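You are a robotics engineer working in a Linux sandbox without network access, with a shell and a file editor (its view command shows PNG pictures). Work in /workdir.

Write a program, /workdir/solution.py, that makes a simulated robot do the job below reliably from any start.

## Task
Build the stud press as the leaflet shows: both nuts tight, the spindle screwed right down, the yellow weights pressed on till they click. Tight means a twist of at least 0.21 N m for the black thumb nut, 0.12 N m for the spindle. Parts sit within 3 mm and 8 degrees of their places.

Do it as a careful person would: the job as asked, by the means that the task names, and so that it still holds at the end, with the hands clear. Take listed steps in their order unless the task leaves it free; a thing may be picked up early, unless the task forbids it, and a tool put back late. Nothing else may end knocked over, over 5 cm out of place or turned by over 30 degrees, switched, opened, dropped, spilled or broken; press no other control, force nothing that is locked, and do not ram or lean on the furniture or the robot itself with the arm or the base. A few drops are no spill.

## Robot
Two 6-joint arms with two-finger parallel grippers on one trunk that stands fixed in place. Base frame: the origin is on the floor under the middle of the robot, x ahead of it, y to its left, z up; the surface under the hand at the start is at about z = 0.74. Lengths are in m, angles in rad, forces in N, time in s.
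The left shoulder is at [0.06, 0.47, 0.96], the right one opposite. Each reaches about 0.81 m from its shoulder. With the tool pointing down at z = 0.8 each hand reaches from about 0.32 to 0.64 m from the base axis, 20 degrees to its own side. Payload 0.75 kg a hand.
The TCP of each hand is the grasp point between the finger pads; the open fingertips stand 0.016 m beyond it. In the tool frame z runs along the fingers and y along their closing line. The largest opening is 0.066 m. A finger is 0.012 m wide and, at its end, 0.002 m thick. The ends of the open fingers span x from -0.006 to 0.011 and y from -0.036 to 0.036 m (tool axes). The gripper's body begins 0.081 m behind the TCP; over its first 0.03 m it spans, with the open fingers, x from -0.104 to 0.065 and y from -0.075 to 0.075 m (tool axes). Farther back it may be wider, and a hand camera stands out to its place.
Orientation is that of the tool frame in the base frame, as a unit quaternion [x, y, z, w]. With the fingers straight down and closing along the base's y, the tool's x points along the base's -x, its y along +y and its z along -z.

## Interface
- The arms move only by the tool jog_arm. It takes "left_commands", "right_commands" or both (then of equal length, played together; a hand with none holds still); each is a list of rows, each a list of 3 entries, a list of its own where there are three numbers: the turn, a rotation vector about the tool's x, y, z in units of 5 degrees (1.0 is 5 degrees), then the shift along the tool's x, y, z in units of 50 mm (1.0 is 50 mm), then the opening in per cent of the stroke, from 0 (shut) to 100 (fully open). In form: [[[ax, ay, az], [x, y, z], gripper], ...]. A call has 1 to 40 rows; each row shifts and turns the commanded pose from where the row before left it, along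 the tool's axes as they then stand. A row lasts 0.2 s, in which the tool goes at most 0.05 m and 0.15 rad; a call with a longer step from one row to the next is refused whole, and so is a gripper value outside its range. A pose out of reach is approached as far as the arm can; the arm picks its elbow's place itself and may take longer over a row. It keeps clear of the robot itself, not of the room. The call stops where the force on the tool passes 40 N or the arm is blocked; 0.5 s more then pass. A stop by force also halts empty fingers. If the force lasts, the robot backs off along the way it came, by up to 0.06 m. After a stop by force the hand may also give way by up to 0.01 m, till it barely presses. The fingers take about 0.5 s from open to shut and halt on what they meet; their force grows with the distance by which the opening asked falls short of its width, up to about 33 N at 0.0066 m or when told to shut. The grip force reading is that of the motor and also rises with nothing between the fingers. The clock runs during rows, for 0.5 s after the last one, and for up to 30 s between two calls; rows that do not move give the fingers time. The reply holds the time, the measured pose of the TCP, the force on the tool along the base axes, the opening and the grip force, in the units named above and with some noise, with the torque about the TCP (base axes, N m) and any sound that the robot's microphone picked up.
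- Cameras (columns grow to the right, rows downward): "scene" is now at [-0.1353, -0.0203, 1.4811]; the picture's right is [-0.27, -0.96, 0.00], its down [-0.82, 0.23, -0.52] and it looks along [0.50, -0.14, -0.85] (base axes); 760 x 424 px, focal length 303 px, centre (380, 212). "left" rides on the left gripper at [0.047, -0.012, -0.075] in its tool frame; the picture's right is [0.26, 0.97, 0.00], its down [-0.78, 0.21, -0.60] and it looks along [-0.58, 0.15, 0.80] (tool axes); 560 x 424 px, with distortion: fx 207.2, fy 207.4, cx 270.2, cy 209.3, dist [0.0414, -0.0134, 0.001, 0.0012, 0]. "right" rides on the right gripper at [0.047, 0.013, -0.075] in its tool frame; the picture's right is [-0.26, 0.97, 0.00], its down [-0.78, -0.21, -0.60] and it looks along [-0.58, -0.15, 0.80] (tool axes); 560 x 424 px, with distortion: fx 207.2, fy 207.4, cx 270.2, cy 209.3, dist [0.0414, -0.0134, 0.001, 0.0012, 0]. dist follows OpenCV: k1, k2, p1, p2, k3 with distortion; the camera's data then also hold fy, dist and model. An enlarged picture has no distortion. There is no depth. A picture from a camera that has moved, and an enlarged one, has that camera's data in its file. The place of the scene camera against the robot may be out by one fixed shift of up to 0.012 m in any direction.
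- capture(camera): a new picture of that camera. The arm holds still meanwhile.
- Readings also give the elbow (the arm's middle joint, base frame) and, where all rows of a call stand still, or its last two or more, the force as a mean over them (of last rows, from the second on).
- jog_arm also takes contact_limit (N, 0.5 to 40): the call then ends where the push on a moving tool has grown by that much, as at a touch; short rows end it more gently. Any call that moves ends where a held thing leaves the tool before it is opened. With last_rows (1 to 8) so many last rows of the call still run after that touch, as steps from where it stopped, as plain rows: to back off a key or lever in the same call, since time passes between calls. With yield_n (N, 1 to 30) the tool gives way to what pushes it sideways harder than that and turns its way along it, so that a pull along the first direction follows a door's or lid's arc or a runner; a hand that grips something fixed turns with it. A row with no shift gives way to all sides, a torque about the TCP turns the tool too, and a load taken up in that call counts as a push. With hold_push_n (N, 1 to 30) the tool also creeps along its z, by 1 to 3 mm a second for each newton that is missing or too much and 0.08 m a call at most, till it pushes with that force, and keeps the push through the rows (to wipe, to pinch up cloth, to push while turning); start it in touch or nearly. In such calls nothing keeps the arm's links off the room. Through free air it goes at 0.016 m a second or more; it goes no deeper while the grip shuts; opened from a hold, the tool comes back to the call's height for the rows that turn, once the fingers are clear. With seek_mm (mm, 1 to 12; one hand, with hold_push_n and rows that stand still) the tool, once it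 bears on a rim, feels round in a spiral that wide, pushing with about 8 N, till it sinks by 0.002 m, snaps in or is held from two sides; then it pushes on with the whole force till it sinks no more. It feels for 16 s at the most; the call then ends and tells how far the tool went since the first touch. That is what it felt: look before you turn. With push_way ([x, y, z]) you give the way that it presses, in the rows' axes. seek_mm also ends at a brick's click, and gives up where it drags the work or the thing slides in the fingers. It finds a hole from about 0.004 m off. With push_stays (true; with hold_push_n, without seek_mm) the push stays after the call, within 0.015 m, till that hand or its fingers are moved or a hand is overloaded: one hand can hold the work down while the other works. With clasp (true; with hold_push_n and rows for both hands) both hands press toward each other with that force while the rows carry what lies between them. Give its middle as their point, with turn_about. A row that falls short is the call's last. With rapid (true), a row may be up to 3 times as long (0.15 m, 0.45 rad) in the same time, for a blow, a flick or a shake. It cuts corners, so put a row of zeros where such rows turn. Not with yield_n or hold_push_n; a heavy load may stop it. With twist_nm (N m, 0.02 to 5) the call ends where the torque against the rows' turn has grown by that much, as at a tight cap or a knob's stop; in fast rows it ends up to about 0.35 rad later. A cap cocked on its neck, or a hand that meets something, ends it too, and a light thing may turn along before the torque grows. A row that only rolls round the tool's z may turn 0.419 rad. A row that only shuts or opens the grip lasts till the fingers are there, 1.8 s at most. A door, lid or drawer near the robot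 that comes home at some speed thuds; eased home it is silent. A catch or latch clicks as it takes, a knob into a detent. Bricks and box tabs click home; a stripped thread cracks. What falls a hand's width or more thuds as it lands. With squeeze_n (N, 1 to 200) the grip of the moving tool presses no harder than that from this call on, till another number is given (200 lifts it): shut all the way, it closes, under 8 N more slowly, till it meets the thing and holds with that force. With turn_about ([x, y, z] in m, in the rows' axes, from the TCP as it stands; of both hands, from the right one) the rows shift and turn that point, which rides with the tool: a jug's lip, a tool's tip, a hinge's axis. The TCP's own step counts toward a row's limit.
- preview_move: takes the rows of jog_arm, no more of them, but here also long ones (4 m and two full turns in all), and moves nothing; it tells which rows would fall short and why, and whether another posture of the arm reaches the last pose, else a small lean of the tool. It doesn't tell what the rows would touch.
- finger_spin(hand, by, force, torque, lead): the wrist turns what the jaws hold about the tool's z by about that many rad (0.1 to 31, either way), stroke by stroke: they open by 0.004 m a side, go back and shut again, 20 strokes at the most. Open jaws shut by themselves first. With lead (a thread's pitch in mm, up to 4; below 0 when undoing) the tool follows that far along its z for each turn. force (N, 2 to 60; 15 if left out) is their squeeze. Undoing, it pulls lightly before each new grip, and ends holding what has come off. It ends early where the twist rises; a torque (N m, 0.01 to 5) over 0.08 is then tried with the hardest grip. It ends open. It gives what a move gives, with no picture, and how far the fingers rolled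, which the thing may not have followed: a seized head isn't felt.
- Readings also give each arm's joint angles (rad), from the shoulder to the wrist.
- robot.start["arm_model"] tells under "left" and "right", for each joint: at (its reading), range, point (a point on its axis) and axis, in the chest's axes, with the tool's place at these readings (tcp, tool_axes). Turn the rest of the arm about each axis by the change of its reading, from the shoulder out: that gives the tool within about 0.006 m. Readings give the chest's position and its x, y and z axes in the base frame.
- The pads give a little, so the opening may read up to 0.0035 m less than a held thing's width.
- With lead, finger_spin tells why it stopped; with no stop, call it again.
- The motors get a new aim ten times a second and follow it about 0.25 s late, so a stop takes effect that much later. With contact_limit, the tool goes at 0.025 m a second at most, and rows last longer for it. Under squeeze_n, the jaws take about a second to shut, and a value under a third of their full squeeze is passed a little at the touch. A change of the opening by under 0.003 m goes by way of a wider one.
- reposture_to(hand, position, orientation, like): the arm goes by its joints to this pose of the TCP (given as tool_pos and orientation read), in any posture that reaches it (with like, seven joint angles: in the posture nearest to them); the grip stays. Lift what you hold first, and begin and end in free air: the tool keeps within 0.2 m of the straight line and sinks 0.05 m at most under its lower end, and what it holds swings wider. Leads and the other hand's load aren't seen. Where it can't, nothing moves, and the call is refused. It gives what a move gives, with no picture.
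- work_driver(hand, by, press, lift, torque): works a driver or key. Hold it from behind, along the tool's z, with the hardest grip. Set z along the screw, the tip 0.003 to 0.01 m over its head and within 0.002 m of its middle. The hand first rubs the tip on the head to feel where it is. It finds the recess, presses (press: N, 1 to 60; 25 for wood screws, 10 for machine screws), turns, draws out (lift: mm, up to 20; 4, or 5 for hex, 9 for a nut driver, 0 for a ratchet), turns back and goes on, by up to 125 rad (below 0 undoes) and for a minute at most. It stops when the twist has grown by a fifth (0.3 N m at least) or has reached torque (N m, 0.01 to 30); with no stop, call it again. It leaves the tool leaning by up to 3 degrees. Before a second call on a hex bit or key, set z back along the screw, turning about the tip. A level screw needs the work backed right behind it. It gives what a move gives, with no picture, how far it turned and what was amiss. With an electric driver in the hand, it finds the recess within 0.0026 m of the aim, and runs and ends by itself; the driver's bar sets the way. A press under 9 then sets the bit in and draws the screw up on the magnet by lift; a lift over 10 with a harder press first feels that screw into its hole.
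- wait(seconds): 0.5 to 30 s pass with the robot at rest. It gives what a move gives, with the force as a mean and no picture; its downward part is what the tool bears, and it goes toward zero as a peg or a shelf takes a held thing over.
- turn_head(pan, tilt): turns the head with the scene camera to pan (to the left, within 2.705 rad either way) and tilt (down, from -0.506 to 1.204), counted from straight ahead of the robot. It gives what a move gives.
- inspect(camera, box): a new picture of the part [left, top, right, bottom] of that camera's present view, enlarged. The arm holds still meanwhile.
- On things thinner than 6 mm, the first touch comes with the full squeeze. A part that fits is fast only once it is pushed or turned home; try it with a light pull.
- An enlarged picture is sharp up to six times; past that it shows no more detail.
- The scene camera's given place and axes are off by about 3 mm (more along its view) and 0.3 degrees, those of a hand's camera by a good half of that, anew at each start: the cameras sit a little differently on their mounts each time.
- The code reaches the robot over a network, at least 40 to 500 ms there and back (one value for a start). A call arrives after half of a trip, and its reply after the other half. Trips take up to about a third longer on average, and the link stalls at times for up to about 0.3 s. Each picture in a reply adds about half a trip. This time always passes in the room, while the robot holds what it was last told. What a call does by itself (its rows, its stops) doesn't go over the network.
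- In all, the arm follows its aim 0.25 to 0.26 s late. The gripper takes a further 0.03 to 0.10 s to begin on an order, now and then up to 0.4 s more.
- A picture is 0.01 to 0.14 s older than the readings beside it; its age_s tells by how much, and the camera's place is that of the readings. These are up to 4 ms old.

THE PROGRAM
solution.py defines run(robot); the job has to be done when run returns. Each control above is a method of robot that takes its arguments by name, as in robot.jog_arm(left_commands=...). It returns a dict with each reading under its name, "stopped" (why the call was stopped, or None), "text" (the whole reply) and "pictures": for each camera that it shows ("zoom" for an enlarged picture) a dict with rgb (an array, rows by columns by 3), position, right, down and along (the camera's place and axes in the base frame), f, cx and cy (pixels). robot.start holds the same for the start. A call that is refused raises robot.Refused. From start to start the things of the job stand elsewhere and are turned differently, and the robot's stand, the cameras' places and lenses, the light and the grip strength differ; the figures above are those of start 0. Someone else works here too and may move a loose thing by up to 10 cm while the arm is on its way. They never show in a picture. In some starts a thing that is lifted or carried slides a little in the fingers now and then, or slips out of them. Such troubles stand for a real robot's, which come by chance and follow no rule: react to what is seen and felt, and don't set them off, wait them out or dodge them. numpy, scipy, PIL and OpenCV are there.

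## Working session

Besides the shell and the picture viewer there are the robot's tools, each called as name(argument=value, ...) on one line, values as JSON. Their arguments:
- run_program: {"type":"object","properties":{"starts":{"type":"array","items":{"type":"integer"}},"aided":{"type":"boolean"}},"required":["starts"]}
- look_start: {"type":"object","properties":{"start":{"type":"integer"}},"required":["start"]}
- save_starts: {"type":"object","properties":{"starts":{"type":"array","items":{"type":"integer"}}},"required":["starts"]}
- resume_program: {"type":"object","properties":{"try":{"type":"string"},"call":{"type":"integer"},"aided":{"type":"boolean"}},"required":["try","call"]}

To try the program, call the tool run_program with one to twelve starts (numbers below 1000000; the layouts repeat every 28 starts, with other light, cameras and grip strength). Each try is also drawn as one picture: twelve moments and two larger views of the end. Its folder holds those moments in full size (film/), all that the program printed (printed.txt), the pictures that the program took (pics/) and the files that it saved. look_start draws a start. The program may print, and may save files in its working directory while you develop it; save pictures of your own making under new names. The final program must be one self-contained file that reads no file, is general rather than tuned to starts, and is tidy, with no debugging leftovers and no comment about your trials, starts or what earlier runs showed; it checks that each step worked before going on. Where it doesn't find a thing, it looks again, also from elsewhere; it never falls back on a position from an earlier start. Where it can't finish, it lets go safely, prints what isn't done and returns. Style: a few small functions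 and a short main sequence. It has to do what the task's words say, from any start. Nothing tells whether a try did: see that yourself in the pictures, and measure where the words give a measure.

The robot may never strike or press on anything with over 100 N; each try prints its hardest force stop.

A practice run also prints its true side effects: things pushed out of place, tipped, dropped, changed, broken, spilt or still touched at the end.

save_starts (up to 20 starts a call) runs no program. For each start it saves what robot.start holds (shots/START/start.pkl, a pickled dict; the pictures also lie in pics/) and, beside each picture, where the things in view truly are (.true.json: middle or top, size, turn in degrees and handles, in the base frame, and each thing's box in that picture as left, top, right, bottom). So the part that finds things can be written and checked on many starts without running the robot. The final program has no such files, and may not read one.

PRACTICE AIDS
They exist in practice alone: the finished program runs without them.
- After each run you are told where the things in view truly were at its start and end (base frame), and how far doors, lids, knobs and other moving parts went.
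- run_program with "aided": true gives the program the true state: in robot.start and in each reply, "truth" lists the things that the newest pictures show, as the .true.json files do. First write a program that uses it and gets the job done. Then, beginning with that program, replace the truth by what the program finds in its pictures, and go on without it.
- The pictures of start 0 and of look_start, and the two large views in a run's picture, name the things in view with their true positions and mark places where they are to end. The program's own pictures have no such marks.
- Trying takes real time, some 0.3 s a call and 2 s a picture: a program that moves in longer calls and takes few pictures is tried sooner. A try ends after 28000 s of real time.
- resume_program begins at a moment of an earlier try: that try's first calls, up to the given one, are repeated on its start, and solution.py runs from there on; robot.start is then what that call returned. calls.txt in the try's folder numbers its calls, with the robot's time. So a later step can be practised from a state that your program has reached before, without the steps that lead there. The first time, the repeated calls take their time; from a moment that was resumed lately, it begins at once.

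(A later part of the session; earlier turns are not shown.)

resume_program(try="016_start13", call=88)

```text
start 13: the program crashed; ended at 1225 s after 783 calls; force stops 0; side effects: none; picture: runs/026_start13/film.png
truly, at the start (base frame, m): press bed middle [0.397, 0.015, 0.817], turned 113.0 degrees; black anvil die middle [0.487, 0.193, 0.783], turned -90.0 degrees; white fence bar middle [0.273, 0.095, 0.748], turned 98.0 degrees; ram plate middle [0.312, 0.439, 0.746], turned -6.0 degrees; steel punch die middle [0.43, 0.234, 0.751], turned -88.0 degrees; blue cross bar middle [0.35, 0.286, 0.748], turned -89.0 degrees; red rubber spring middle [0.401, -0.257, 0.762], turned -158.0 degrees; brass guide bush middle [0.321, -0.296, 0.748], turned -115.0 degrees; thick washer middle [0.251, -0.238, 0.755], turned -77.0 degrees; red rubber spring middle [0.425, -0.197, 0.762], turned 113.0 degrees; brass guide bush middle [0.515, -0.233, 0.748], turned 81.0 degrees; thick washer middle [0.305, -0.225, 0.755], turned -77.0 degrees; black thumb nut middle [0.323, -0.12, 0.747], turned -137.0 degrees; black thumb nut middle [0.444, -0.13, 0.747], turned 48.0 degrees; spindle middle [0.487, 0.333, 0.787], turned 0.0 degrees; yellow fly weight middle [0.463, -0.319, 0.753], turned -62.0 degrees
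truly, at the end (base frame, m): press bed middle [0.316, -0.009, 0.817], turned 166.0 degrees; white fence bar middle [0.307, -0.045, 0.77], turned -14.0 degrees; ram plate middle [0.317, -0.002, 0.818], turned 166.0 degrees; steel punch die middle [0.317, -0.002, 0.819], turned 111.0 degrees; blue cross bar middle [0.317, -0.002, 0.87], turned 166.0 degrees; red rubber spring middle [0.262, 0.011, 0.784], turned -23.0 degrees; thick washer middle [0.262, 0.012, 0.878], turned -104.0 degrees; red rubber spring middle [0.373, -0.016, 0.784], turned 129.0 degrees; black thumb nut middle [0.261, 0.011, 0.887], turned -165.0 degrees; black thumb nut middle [0.374, -0.016, 0.887], turned -8.0 degrees; spindle middle [0.238, -0.052, 0.764], turned -46.0 degrees; yellow fly weight middle [0.463, -0.319, 0.753], turned -62.0 degrees; yellow fly weight middle [0.549, -0.163, 0.753], turned 127.0 degrees; washer rest middle [0.278, -0.232, 0.748], turned -77.0 degrees; neck section middle [0.3, -0.44, 0.75], turned -60.0 degrees; hip section middle [0.31, -0.56, 0.758], turned -90.0 degrees
  return _methods._mean(a, axis=axis, dtype=dtype,
  ret = um.true_divide(
  ret = ret.dtype.type(ret / rcount)
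Traceback (most recent call last):
  File "solution.py", line 1752, in run
    if step.kind in THREADED: screw(cell,arm,thing,step)
                              ~~~~~^^^^^^^^^^^^^^^^^^^^^
  File "solution.py", line 1638, in screw
    arm.move(raised(arm.tool, 0.02), stride=0.01)
    ~~~~~~~~^^^^^^^^^^^^^^^^^^^^^^^^^^^^^^^^^^^^^
  File "solution.py", line 745, in move
    raise Trouble(f"the {self.name} hand can't reach there")
<run_path>.Trouble: the left hand can't reach there
```

```bash
cd /workdir; L=runs/026_start13/log.txt; grep 'STEP\|over\|down\|TROUBLE\|seat' $L | sed '/STEP nut/,$d' | cut -c1-120;  sed -n '/STEP nut/,$p' $L | sed 's/[a-z]* joints allow a turn about the tool.s z of: \[[^]]*\]//' | grep -v 'measure\|^\[[ 0-9.]*\] *$' | cut -c1-200 | head -150
```

```text
[  94  147.6] STEP anvil left 0.0
[ 115  184.8]   over 11.0 True [-0.44  0.03 13.78] [0.01 0.31 0.04] F [-0.5  0.6 -1.7] T [ 20. -20. -20.] gap 22.8 
[ 116  185.8]   down [ 0.89 -0.61 10.12] [-0.1  -0.   -0.06] F [-3.   3.6  1.3] T [-20.  10. -30.] gap 22.8 
[ 117  186.7]   down [ 0.89 -0.72  9.92] [-0.12 -0.01 -0.06] F [-2.5  2.7  3.7] T [110.  70. -50.] gap 22.8 
[ 118  187.7]   down [ 0.89 -0.71  9.83] [-0.12 -0.01 -0.06] F [-2.   3.7  5.6] T [160.  70.  20.] gap 22.8 
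[ 127  195.1]   over 11.0 True [-0.39  0.23 11.99] [-0.14  0.16  0.07] F [ 0.3 -1.2 -2.1] T [-70. -10.  40.] gap 22.8 
[ 128  196.2]   down [ 1.92 -2.29 11.27] [-0.74 -0.38 -0.33] F [-1.7  1.5  2.7] T [-60. -40.  10.] gap 22.8 
[ 129  197.2]   down [ 1.68 -1.9  11.17] [-0.51 -0.2  -0.31] F [-1.8  4.1  3.7] T [-90. -60. -20.] gap 22.8 
[ 130  198.1]   down [ 1.76 -1.97 11.2 ] [-0.48 -0.19 -0.31] F [-3.3  5.6  7.1] T [-20.  80. -20.] gap 22.8 
[ 136  202.8]   over 11.0 True [-0.61  0.05 13.43] [ 0.08  0.48 -0.24] F [ 0.1  0.6 -2.2] T [-30. -40. -10.] gap 22.8 
[ 137  203.8]   down [1.18 0.42 9.35] [ 0.2   0.22 -0.  ] F [-1.4  2.6  0.5] T [ 90.  70. -10.] gap 22.8 
[ 138  204.9]   down [-0.04  1.43  5.62] [0.48 0.57 0.1 ] F [-0.9  3.5  0.1] T [ 10. -80.  30.] gap 22.8 
[ 139  206.5]   seat [0.59 0.16 0.24] [0.14 0.14 0.17] F [-0.9  2.4  9.1] T [ 30. 210. -20.] gap 22.8 
[ 144  209.8] STEP fence left 0.0
[ 167  241.7]   over 12.0 True [-0.2   0.19 14.15] [ 0.79 -0.1  -0.29] F [-2.5  4.3 -0.1] T [-50. -10. -50.] gap 17.0 
[ 168  242.7]   down [0.42 0.1  8.96] [ 0.8  -0.14  0.11] F [-0.5  3.8  1. ] T [ 80.  30. -60.] gap 17.0 
[ 169  244.3]   seat [ 0.82 -0.64  0.02] [-0.21  0.12 -0.27] F [ 1.  -2.8 12.7] T [270. 130.  20.] gap 17.0 
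[ 174  247.7] STEP spring right -29.999999999999996
[ 196  288.9]   over 132.5 True [  0.29   0.52 135.51] [ 0.17 -0.1   0.18] F [-0.9 -0.1 -0.7] T [-40.  60. -10.] gap 25.
[ 197  289.9]   down [  0.27   0.37 131.83] [-0.12  0.02  0.15] F [-0.6 -2.2  0.4] T [-30.  60.  40.] gap 25.1 
[ 198  290.8]   down [  0.22   0.08 127.8 ] [-0.4   0.14  0.08] F [-1.1 -3.3 -0.8] T [-20. -20. -20.] gap 25.1 
[ 206  299.7]   over 99.5 True [ -0.56  -0.12 102.38] [-0.1   0.15 -0.14] F [ 0.5  0.2 -0.8] T [-40.   0.  60.] gap 25.1
[ 207  300.7]   down [ 0.92 -1.15 99.08] [-0.36 -0.12 -0.64] F [-0.7 -2.8  0.4] T [ 40. -10.  10.] gap 25.1 
[ 208  301.7]   down [ 0.86 -0.81 96.51] [-0.36  0.25 -0.33] F [-0.4 -2.9  0.7] T [ 30. -80.   0.] gap 25.1 
[ 209  305.5]   seat [ 0.76 -0.66  0.44] [-0.06 -0.27 -0.02] F [-1.6 -1.5  7.9] T [-140.  -40.  -90.] gap 25.1 
[ 214  311.0] STEP spring right -29.999999999999996
[ 233  341.8]   over 132.5 True [  0.19  -0.81 133.93] [-0.55 -0.08 -0.01] F [-0.3  1.   2.2] T [-40.  10. -20.] gap 24.
[ 234  342.8]   down [ -0.03  -1.28 130.27] [-0.9   0.05  0.07] F [-0.5 -0.2  0.1] T [-50.  50.  10.] gap 24.9 
[ 235  343.8]   down [ -1.03  -1.68 127.54] [-1.16  0.46  0.05] F [-1.5 -2.3  0.2] T [-10. -20.  10.] gap 24.9 
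[ 244  353.8]   over 99.5 False [ -0.38  -1.76 101.71] [-0.33  0.43 -0.17] F [-0.4 -0.6 -0.6] T [-50.  30. -10.] gap 24.
[ 245  354.8]   down [-0.66  1.19 99.24] [0.21 0.35 0.38] F [-1.2 -1.7  0. ] T [  0. -30. -30.] gap 24.9 
[ 246  355.7]   down [-0.38  1.01 96.44] [-0.18  0.36 -0.01] F [-0.7 -2.4  1.4] T [120. -10.  60.] gap 24.9 
[ 247  359.5]   seat [0.32 2.07 0.44] [ 0.54  0.11 -0.07] F [-0.4 -3.6 10.4] T [-200.  120.   20.] gap 24.9 
[ 252  365.1] STEP bush right 0.0
[ 280  402.3]   over 87.5 False [ 0.2  -0.66 87.84] [-0.34  0.15  0.35] F [ 1.   2.6 -1.4] T [ 10. -30. -40.] gap 18.8 
[ 281  403.3]   down [-0.03 -1.19 85.28] [-0.6   0.38  0.34] F [-3.3 -2.8 -1.2] T [ 50.  10. -30.] gap 18.8 
[ 282  404.3]   down [-0.25  0.14 82.48] [-0.44  0.54 -0.18] F [-1.  -1.3  0.4] T [-60.   0.  70.] gap 18.8 
[ 289  411.8]   over 54.5 True [-0.32  0.19 56.4 ] [0.2  0.11 0.02] F [-0.5 -0.3 -0.7] T [-20.  50.  10.] gap 18.8 
[ 290  412.8]   down [ 0.07  0.76 55.3 ] [ 0.31  0.12 -0.06] F [-1.8 -3.5  0.9] T [ 20. -20. -40.] gap 18.8 
[ 291  413.7]   down [ 0.46  0.62 54.83] [ 0.32  0.13 -0.08] F [-0.7 -0.7  3.4] T [-110.   50.    0.] gap 18.8 
[ 292  414.7]   down [ 0.01 -0.63 48.91] [-0.25  0.45 -0.08] F [-3.7 -3.4 -0.3] T [ 60. -10.   0.] gap 18.8 
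[ 293  417.3]   seat [0.37 0.41 1.65] [ 0.27 -0.15  0.41] F [-0.3  0.9  6.2] T [-140.  120.  -10.] gap 18.8 
[ 298  422.5] STEP bush right 7.499999999999999
[ 323  454.7]   over 87.5 True [ 0.3   0.28 89.48] [-0.04 -0.33  0.07] F [0.7 1.3 0. ] T [10. 40. 50.] gap 18.9 
[ 324  455.7]   down [ 0.12 -0.81 83.89] [-0.74 -0.11  0.  ] F [-2.3 -2.7 -1.2] T [ 30. -50. -40.] gap 18.9 
[ 328  460.5]   over 54.5 True [-0.14  0.2  57.55] [-0.22  0.29  0.22] F [ 0.1  2.6 -0.4] T [-20.  10. -30.] gap 18.9 
[ 329  461.5]   down [ 0.76  0.21 54.48] [-0.3   0.16  0.2 ] F [-1.5 -2.1  0.5] T [50. 10. 10.] gap 18.9 
[ 330  462.5]   down [ 0.81  0.41 54.04] [-0.3   0.1   0.21] F [-0.2 -0.4  1. ] T [-60.  30.   0.] gap 18.9 
[ 331  463.4]   down [ 0.07  0.39 50.78] [-0.43  0.21  0.17] F [0.5 0.2 1.6] T [-50.  80. -10.] gap 18.9 
[ 332  466.2]   seat [-0.18  0.33  0.63] [ 0.18 -0.16 -0.18] F [ 0.7 -0.8  7.9] T [-220.   40.  -10.] gap 18.9 
[ 337  470.9] STEP ram plate left 7.499999999999999
[ 358  505.5]   over 83.0 True [-0.19  0.28 84.32] [ 0.47  0.41 -0.02] F [-0.1  0.  -2.7] T [-10. -30.  30.] gap 37.7 
[ 359  506.5]   down [-0.49  1.98 78.8 ] [ 1.31  0.66 -0.04] F [-0.9  5.5 -2.8] T [-40.   0. -10.] gap 37.7 
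[ 368  516.3]   over 50.0 False [ 0.34 -1.25 52.88] [-0.03  0.11  0.07] F [ 0.3  1.3 -0.9] T [ 70. -10.   0.] gap 37.7 
[ 369  517.3]   down [ 1.07 -1.36 51.99] [-0.01  0.01  0.01] F [-0.2 -0.5 -1. ] T [60. 30. 50.] gap 37.7 
[ 370  518.3]   down [-0.7   0.82 46.2 ] [0.85 0.58 0.08] F [-1.2  4.3 -1.1] T [-20. -50.   0.] gap 37.7 
[ 378  526.9]   over 12.5 True [-0.23 -0.36 14.8 ] [-0.03  0.23  0.08] F [-0.8  1.  -1.5] T [ 30. -10.  10.] gap 37.7 
[ 379  527.9]   down [-0.37 -0.06 12.88] [0.07 0.36 0.12] F [-1.4  2.8 -1.2] T [-60. -20.  50.] gap 37.7 
[ 380  528.9]   down [ 0.82 -1.26 10.08] [-0.09  0.07 -0.07] F [-0.3  1.3 -0.8] T [ 40.  50. -10.] gap 37.7 
[ 381  529.9]   down [ 0.91 -1.18  8.  ] [ 0.02  0.07 -0.08] F [-0.9  1.  -0.3] T [60. 10. 10.] gap 37.7 
[ 382  531.5]   seat [ 0.99 -1.24  0.42] [-0.31 -0.08  0.03] F [1.1 0.4 6.5] T [150. 160. -60.] gap 37.7 
[ 387  536.0] STEP punch left 52.5
[ 413  576.5]   over 30.0 False [-1.96  0.24 30.05] [0.82 0.33 0.25] F [-1.3 -3.3 -3.5] T [ 20. -50. 150.] gap 21.1 
[ 414  577.6]   down [-0.02 -0.22 29.99] [ 0.24 -0.42  0.95] F [-1.5 -0.3  1.3] T [ 40.  70. 160.] gap 21.1 
[ 415  578.6]   down [ 0.88 -0.26 27.74] [ 0.16 -0.73  1.24] F [-2.4  1.   1.3] T [ 60. 100.  60.] gap 21.1 
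[ 416  579.6]   down [ 0.95 -0.1  25.55] [ 0.3  -0.74  1.26] F [-2.4 -0.7  1.7] T [ 30.  50. 220.] gap 21.1 
[ 417  580.6]   seat [ 1.21 -0.1  22.89] [ 0.37 -0.77  1.21] F [-1.3 -0.9  1.2] T [30. 40. 10.] gap 21.1 
[ 422  584.1] STEP cross bar left 0.0
[ 453  623.9]   over 33.0 False [ 0.37  1.44 27.93] [1.09 0.85 0.07] F [-1.   2.6 -5.3] T [-60.   0. -50.] gap 31.7 
[ 454  624.9]   down [ 0.32  1.28 28.14] [ 1.    0.94 -0.02] F [-1.8  2.5 -5.3] T [ 60. -50.  50.] gap 31.7 
[ 455  626.9]   seat [0.42 0.84 0.18] [-0.34 -0.24  0.12] F [-0.4 -0.9 12.2] T [210. 150.  60.] gap 31.7 
[ 460  630.7] STEP washer right 0.0
[ 488  675.8]   over 19.0 False [-0.25 -0.83 18.22] [-0.7  -0.32  0.01] F [ 2.4  4.  -1. ] T [110.  10.  30.] gap 20.8 
[ 489  676.8]   down [-0.14 -0.62 18.19] [-0.65 -0.36  0.01] F [-0.2 -1.2 -0.6] T [ 0.  0. 10.] gap 20.8 
[ 490  677.8]   down [ 0.6   0.14 15.01] [-0.6  -0.41 -0.  ] F [ 0.4 -0.5  0.8] T [10. 50.  0.] gap 20.8 
[ 491  679.4]   seat [-0.08 -0.34  1.36] [ 0.05 -0.15  0.03] F [5.4 8.  0.1] T [-50.   0. -10.] gap 20.8 
[ 496  683.2] STEP washer right 7.499999999999999
[ 518  711.6]   over 19.0 True [-0.01  0.19 20.74] [-0.22  0.48  0.07] F [ 1.1  2.3 -0.9] T [-80. -50.  30.] gap 21.0 
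[ 519  712.6]   down [ 0.88 -0.34 15.99] [-0.66  0.47  0.03] F [-0.3 -2.5 -0.3] T [-10.  30.  30.] gap 21.0 
[ 520  714.2]   seat [0.55 0.99 3.39] [0.14 0.   0.1 ] F [2.9 5.2 0.2] T [-50.  40. -50.] gap 21.0 
[ 525  717.7] STEP nut right 0.0
[ 539  736.5] load nut [363.92 -16.67 902.08] lean 0.4 d [-0.01  0.04 -0.24] [ 0.06 -0.27 -0.01] q 0.55 
[ 540  736.5] base bed [311.35  -3.52 740.  ] lean 0.0 d [-0.36  0.6   0.  ] [0.   0.   0.17] q 0.40 c 0.00/0.00
[ 544  742.3]   over 15.0 True [-0.6  -0.05 17.45] [0.04 0.56 0.22] F [-1.7 -1.  -1.8] T [ 20. -50. -70.] gap 26.4 
[ 545  743.3]   down [ 0.12 -0.14 15.64] [-0.12  0.45  0.08] F [-2.8 -3.9 -0.5] T [ 50. -30.  30.] gap 26.4 
[ 546  744.3]   down [-0.31 -0.74 14.22] [-0.37  0.67 -0.04] F [-2.5 -3.4 -0.2] T [-20.   0. -40.] gap 26.5 
[ 547  745.3]   down [-0.4  -0.4  10.43] [-0.48  0.88 -0.06] F [-2.1 -3.2 -0.8] T [-20.  10. -40.] gap 26.4 
[ 548  748.1]   push 3 [-0.43 -0.03  8.64] [-0.52  0.95 -0.05] F [-4.  -4.5  1.6] T [  0. -20. -40.] gap 26.4 
[ 549  750.9]   push 6 [-0.32  0.06  8.55] [-0.52  0.91 -0.05] F [-2.8 -3.4  5.3] T [-80.  50.   0.] gap 26.4 
[ 549  750.9]   seat [-0.32  0.06  8.55] [-0.52  0.91 -0.05] F [-2.8 -3.4  5.3] T [-80.  50.   0.] gap 26.4 
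[ 554  754.3] height 8.63362249100974
[ 558  765.3] height 8.642432283857081 -13.9331470349815
[ 566  779.3] turned right [367.22 -16.92 907.71] F [-1.2 -2.2  2.6] T [-170.   20.   40.] gap 27.0 None
[ 566  779.3]  2.8924317239723036 22.0
[ 569  781.0] height 7.656730243204013 27.865606498027052
[ 576  796.7] turned right [367.07 -18.43 905.56] F [-4.6 -2.8  0.3] T [  20. -130.   40.] gap 27.0 None
[ 576  796.7]  2.900206249711575 22.1
[ 579  798.0] height 6.577193938107628 57.41758875676322
[ 583  812.5] turned right [367.34 -17.09 905.42] F [-0.6  0.7 -0.2] T [-60.  90.  60.] gap 27.1 None
[ 583  812.5]  2.887549235877405 22.0
[ 586  813.7] height 5.454609290039603 88.4165610999278
[ 590  827.5] turned right [367.21 -17.09 903.72] F [-0.9  0.8  0.3] T [-60.  80.  70.] gap 26.7 None
[ 590  827.5]  2.8865798927670148 22.2
[ 593  828.7] height 4.263772731891713 118.02126425885002
[ 597  842.2] turned right [367.36 -17.49 902.33] F [-3.8 -3.3 -0.1] T [190. -50.  90.] gap 27.0 None
[ 597  842.2]  2.883061460773681 21.9
[ 600  843.4] height 2.9597778511801787 148.39276871418747
[ 604  857.7] turned right [367.56 -16.72 901.68] F [ 2.5  3.1 -0.4] T [ 10. -40.  70.] gap 26.5 None
[ 604  857.7]  2.886556423637963 22.1
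[ 607  858.9] height 1.7175406898458645 178.6999997744442
[ 613  876.1] more right [367.53 -17.72 901.1 ] F [1.2 1.9 2.7] T [ 20.  70. 150.] gap 26.3 None
[ 613  876.1]     89] 1.129
[ 616  878.8] more right [367.46 -17.83 901.  ] F [1.4 1.8 1.4] T [-40.  60. 110.] gap 26.3 None
[ 616  878.8]     189] 1.179
[ 619  881.6] more right [367.4  -17.94 901.11] F [-0.6 -1.  -0.8] T [-130.  -30.  190.] gap 26.3 None
[ 619  881.6]     189] 1.22
[ 622  884.3] more right [367.57 -17.92 901.08] F [2.4 0.8 1.7] T [-110.   80.  240.] gap 26.3 None
[ 622  884.3]     189] 1.272
[ 625  887.1] more right [367.27 -18.15 901.17] F [-0.9 -2.1 -2. ] T [  40. -100.  210.] gap 26.3 None
[ 625  887.1]     363] 1.32
[ 628  889.8] more right [367.58 -18.23 901.23] F [1.9 1.6 2.9] T [-120.  130.  290.] gap 26.3 None
[ 628  889.8]     363] 1.371
[ 631  892.5] more right [367.17 -18.06 901.08] F [1.6 2.1 1.9] T [-80. 140. 280.] gap 26.4 None
[ 631  892.5]     363] 1.426
[ 634  895.3] more right [366.86 -17.84 901.01] F [1.4 1.7 2.2] T [-110.  160.  320.] gap 26.4 None
[ 634  895.3]     538] 1.477
[ 637  898.1] more right [366.69 -18.13 900.83] F [-1.7 -3.9 -2.4] T [  60. -120.  270.] gap 26.5 None
[ 637  898.1]     538] 1.52
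[ 640  900.8] more right [366.08 -17.59 901.03] F [1.7 2.8 2.4] T [-90.  80. 260.] gap 26.6 None
[ 640  900.8]     538] 1.57
[ 643  903.6] more right [365.47 -17.11 900.8 ] F [1.9 2.9 3.2] T [-110.  160.  270.] gap 26.8 None
[ 643  903.6]     538] 1.623
[ 646  906.3] more right [364.94 -16.57 901.05] F [1.  1.4 1.7] T [-60.  50. 220.] gap 26.9 None
[ 646  906.3]     712] 1.676
[ 649  909.0] more right [364.82 -16.35 900.94] F [-1.3 -2.7 -3.9] T [ 10. -20.  70.] gap 26.4 None
[ 649  909.0]     712] 1.726
[ 652  911.8] more right [364.36 -15.62 900.87] F [ 0.1  2.1 -2.5] T [-50. 110. 120.] gap 26.4 None
[ 652  911.8]     712] 1.779
[ 655  914.5] more right [364.03 -14.79 901.13] F [ 0.2  2.2 -1.8] T [ 10. 120. 150.] gap 26.1 None
[ 655  914.5]     887] 1.827
[ 658  917.3] more right [363.82 -14.19 901.18] F [ 1.2  3.  -1.2] T [-100.  130.  170.] gap 26.1 None
[ 658  917.3]     887] 1.874
[ 664  921.7] final height 2.3247074884606977 -93.0044005206697
[ 664  921.7] saved s11
[ 664  921.7] STEP nut right 0.0
[ 681  944.5] load nut [252.48  10.95 903.78] lean 0.4 d [-0.11  0.08 -0.21] [-0.08 -0.54 -0.02] q 0.55 
[ 682  944.5] base bed [313.34  -3.9  740.  ] lean 0.0 d [ 2.   -0.38  0.  ] [ 0.    0.   -0.05] q 0.44 c 0.00/0.00
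[ 687  951.2]   over 15.0 True [-0.13 -0.14 17.41] [ 0.13  0.45 -0.01] F [-0.9 -0.5 -1.5] T [ 20. -50. -20.] gap 26.4 
[ 688  952.2]   down [-0.44 -0.16 15.32] [-0.04  0.56 -0.  ] F [-0.5 -1.4  0.2] T [  0.  50. -40.] gap 26.4 
[ 689  953.2]   down [ 0.07  0.07 14.56] [ 0.01  0.5  -0.01] F [-1.7 -2.7  2.5] T [70. 30. 20.] gap 26.4 
[ 690  954.1]   down [ 0.12  0.07 14.53] [-0.07  0.45  0.01] F [-1.4 -2.5  4.8] T [-70.  80. -10.] gap 26.4 
[ 693  955.1] load nut [258.68   8.85 899.76] lean 0.0 d [ 0.08  0.05 -0.1 ] [-0.11  0.13 -0.02] q 0.56 
[ 694  955.1] base bed [312.7   -4.56 740.  ] lean 0.0 d [-0.64 -0.66  0.  ] [ 0.    0.   -0.27] q 0.48 c 0.00/0.00
[ 697  959.7]   over 15.0 True [-0.27 -0.22 16.07] [-0.42  0.73 -0.04] F [-0.6  2.3 -2.2] T [-30.   0. -80.] gap 26.4 
[ 698  960.7]   down [-0.04  0.69 16.35] [-0.2   0.68  0.  ] F [-1.3 -1.1  0.7] T [  0.  20. -20.] gap 26.4 
[ 699  961.7]   down [ 0.04  0.89 14.15] [-0.27  0.74 -0.  ] F [-2.9 -2.8  1.5] T [-10.  10. -30.] gap 26.4 
[ 700  962.7]   down [-0.3   0.41 11.62] [-0.6   0.84  0.33] F [-1.4 -0.8  1.2] T [-40.  70. -40.] gap 26.4 
[ 701  965.5]   push 3 [-1.    0.59  8.04] [-0.75  0.91  0.48] F [-2.1 -1.6  2. ] T [110. -30. -40.] gap 26.4 
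[ 702  968.2]   push 6 [-0.92  0.55  8.02] [-0.73  0.9   0.48] F [-1.6 -3.5  6.6] T [ 40.  60. -60.] gap 26.4 
[ 702  968.2]   seat [-0.92  0.55  8.02] [-0.73  0.9   0.48] F [-1.6 -3.5  6.6] T [ 40.  60. -60.] gap 26.4 
[ 707  971.6] height 8.929043347103427
[ 711  983.1] height 8.865636964784374 -13.75135611150301
[ 717  997.5] turned right [254.84  11.05 907.78] F [1.1 2.  5. ] T [-100.   40.   80.] gap 26.2 None
[ 717  997.5]  2.8941767352620187 22.0
[ 720  998.6] height 8.188125783561206 25.126278389369695
[ 728 1017.3] turned right [255.16   9.09 907.11] F [ 1.8  1.6 -4.4] T [-70.  20.  80.] gap 26.1 None
[ 728 1017.3]  2.892629211669635 22.0
[ 731 1018.5] height 6.787639442501936 55.60265215627692
[ 737 1033.0] turned right [254.85  10.47 905.33] F [ 1.  -1.7  1.3] T [-20. 220.  50.] gap 26.5 None
[ 737 1033.0]  2.889192178511774 21.3
[ 740 1034.2] height 5.764616207781903 85.59148565988447
[ 745 1048.1] turned right [255.18  10.01 904.88] F [1.  1.9 0.4] T [-80. 200.  40.] gap 26.3 None
[ 745 1048.1]  2.8869729523699497 22.1
[ 748 1049.1] height 4.699484719407954 115.29703667131155
[ 752 1062.1] turned right [254.87   9.9  905.14] F [-0.1  0.4 -0.1] T [-80. 130.  40.] gap 26.3 None
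[ 752 1062.1]  2.887190999793214 21.9
[ 755 1063.1] height 3.4575874594843237 145.32510408246154
[ 760 1076.7] turned right [255.15   9.39 901.25] F [-2.  -3.8 -0.5] T [ 60. 280.  60.] gap 26.1 None
[ 760 1076.7]  2.898837044332881 22.8
[ 763 1078.0] height 2.248063937505207 174.81322123495264
[ 768 1092.4] more right [254.25   9.65 900.41] F [-0.4 -2.1 -0.7] T [120.  50. 160.] gap 26.4 None
[ 768 1092.4]     665] 0.583
[ 771 1095.1] more right [254.11   9.45 900.45] F [1.1 1.3 0.8] T [ 20.  80. 190.] gap 26.4 None
[ 771 1095.1]     665] 0.627
[ 774 1097.8] more right [254.21   9.46 900.37] F [0.1 1.3 0.6] T [-30.  10. 210.] gap 26.4 None
[ 774 1097.8]     665] 0.679
[ 777 1100.5] more right [253.83   9.33 900.4 ] F [-0.9 -2.7 -0.3] T [140.  30. 240.] gap 26.5 None
[ 777 1100.5]     665] 0.728
[ 780 1103.2] more right [253.35   9.2  900.12] F [-1.  -2.2 -0.5] T [ 70.  20. 270.] gap 26.5 None
[ 780 1103.2]     84] 0.781
[ 783 1106.0] more right [252.96   9.1  900.15] F [-0.4 -2.5  0. ] T [160.  40. 200.] gap 26.5 None
[ 783 1106.0]     84] 0.826
[ 786 1108.8] more right [252.65   9.1  900.12] F [ 0.5 -0.2  2.1] T [-200.   40.  260.] gap 26.6 None
[ 786 1108.8]     84] 0.874
[ 789 1111.5] more right [251.82   8.77 900.09] F [0.  0.4 2.3] T [-40.  60. 230.] gap 26.7 None
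[ 789 1111.5]     014] 0.929
[ 795 1115.4] final height 1.0970881980220115 -42.03160707753956
[ 795 1115.4] saved s12
[ 795 1115.4] STEP spindle left -7.499999999999999
[ 812 1142.3] load spindle [316.   -18.13 880.59] lean 0.4 d [ 0.24 -1.55 -0.41] [ 1.15  0.33 -0.34] q 0.50 
[ 813 1142.3] base cross bar [312.57  -3.96 862.67] lean 0.6 d [-0.02 -0.08  0.23] [ 0.11  0.13 -0.3 ] q 0.47 c 0.00/0.00
[ 821 1151.8]   over 34.0 False [-0.5   2.16 30.83] [0.87 0.53 0.09] F [-0.2 -0.1 -2.8] T [-100.  -80.  -20.] gap 21.2 
[ 822 1152.8]   down [-0.93  0.41 31.14] [0.48 0.59 0.17] F [-0.7  0.9 -3.3] T [  0. -30. -20.] gap 21.2 
[ 823 1155.6]   push 3 [ 1.06 -4.27 30.37] [-0.76  0.17  0.4 ] F [ 0.6 -1.8  1.9] T [-70. -60. -50.] gap 21.3 
[ 824 1158.4]   push 6 [ 1.23 -4.44 30.35] [-0.88  0.05  0.32] F [ 1.1 -2.8  5. ] T [ 60.  10. -40.] gap 21.3 
[ 824 1158.4]   seat [ 1.23 -4.44 30.35] [-0.88  0.05  0.32] F [ 1.1 -2.8  5. ] T [ 60.  10. -40.] gap 21.3 
[ 829 1161.8] TROUBLE not seen
[ 837 1168.9] STEP spindle left -7.499999999999999
[ 840 1178.1] TROUBLE the spindle isn't where it was
[ 848 1185.0] STEP spindle left -7.499999999999999
[ 851 1194.5] TROUBLE the spindle isn't where it was
[ 862 1214.1] height 30.350037808424933 -13.618591883829575
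[ 870 1224.1] turned left [314.81  -9.07 945.91] F [ 3.3 -5.6  0.7] T [10. 30. 60.] gap 0.0 None
[ 870 1224.1] left hand out of reach, approached as far as the arm can: row 3 (row 3: joint 6 at its end (1 is at the shoulder); short by 0.0 m and 0.035 rad) |  -3.0530278588118533 16.3
```

```bash
cd /workdir; wc -l src/*.py
```

```text
  112 src/a_math.py
  197 src/b_view.py
  215 src/c_shape.py
   52 src/d_parts.py
  233 src/e_arm.py
   51 src/f_calib.py
  167 src/g_find.py
  148 src/h_cell.py
  183 src/i_grip.py
  116 src/j_bed.py
  120 src/k_fit.py
   65 src/l_screw.py
 1659 total
```

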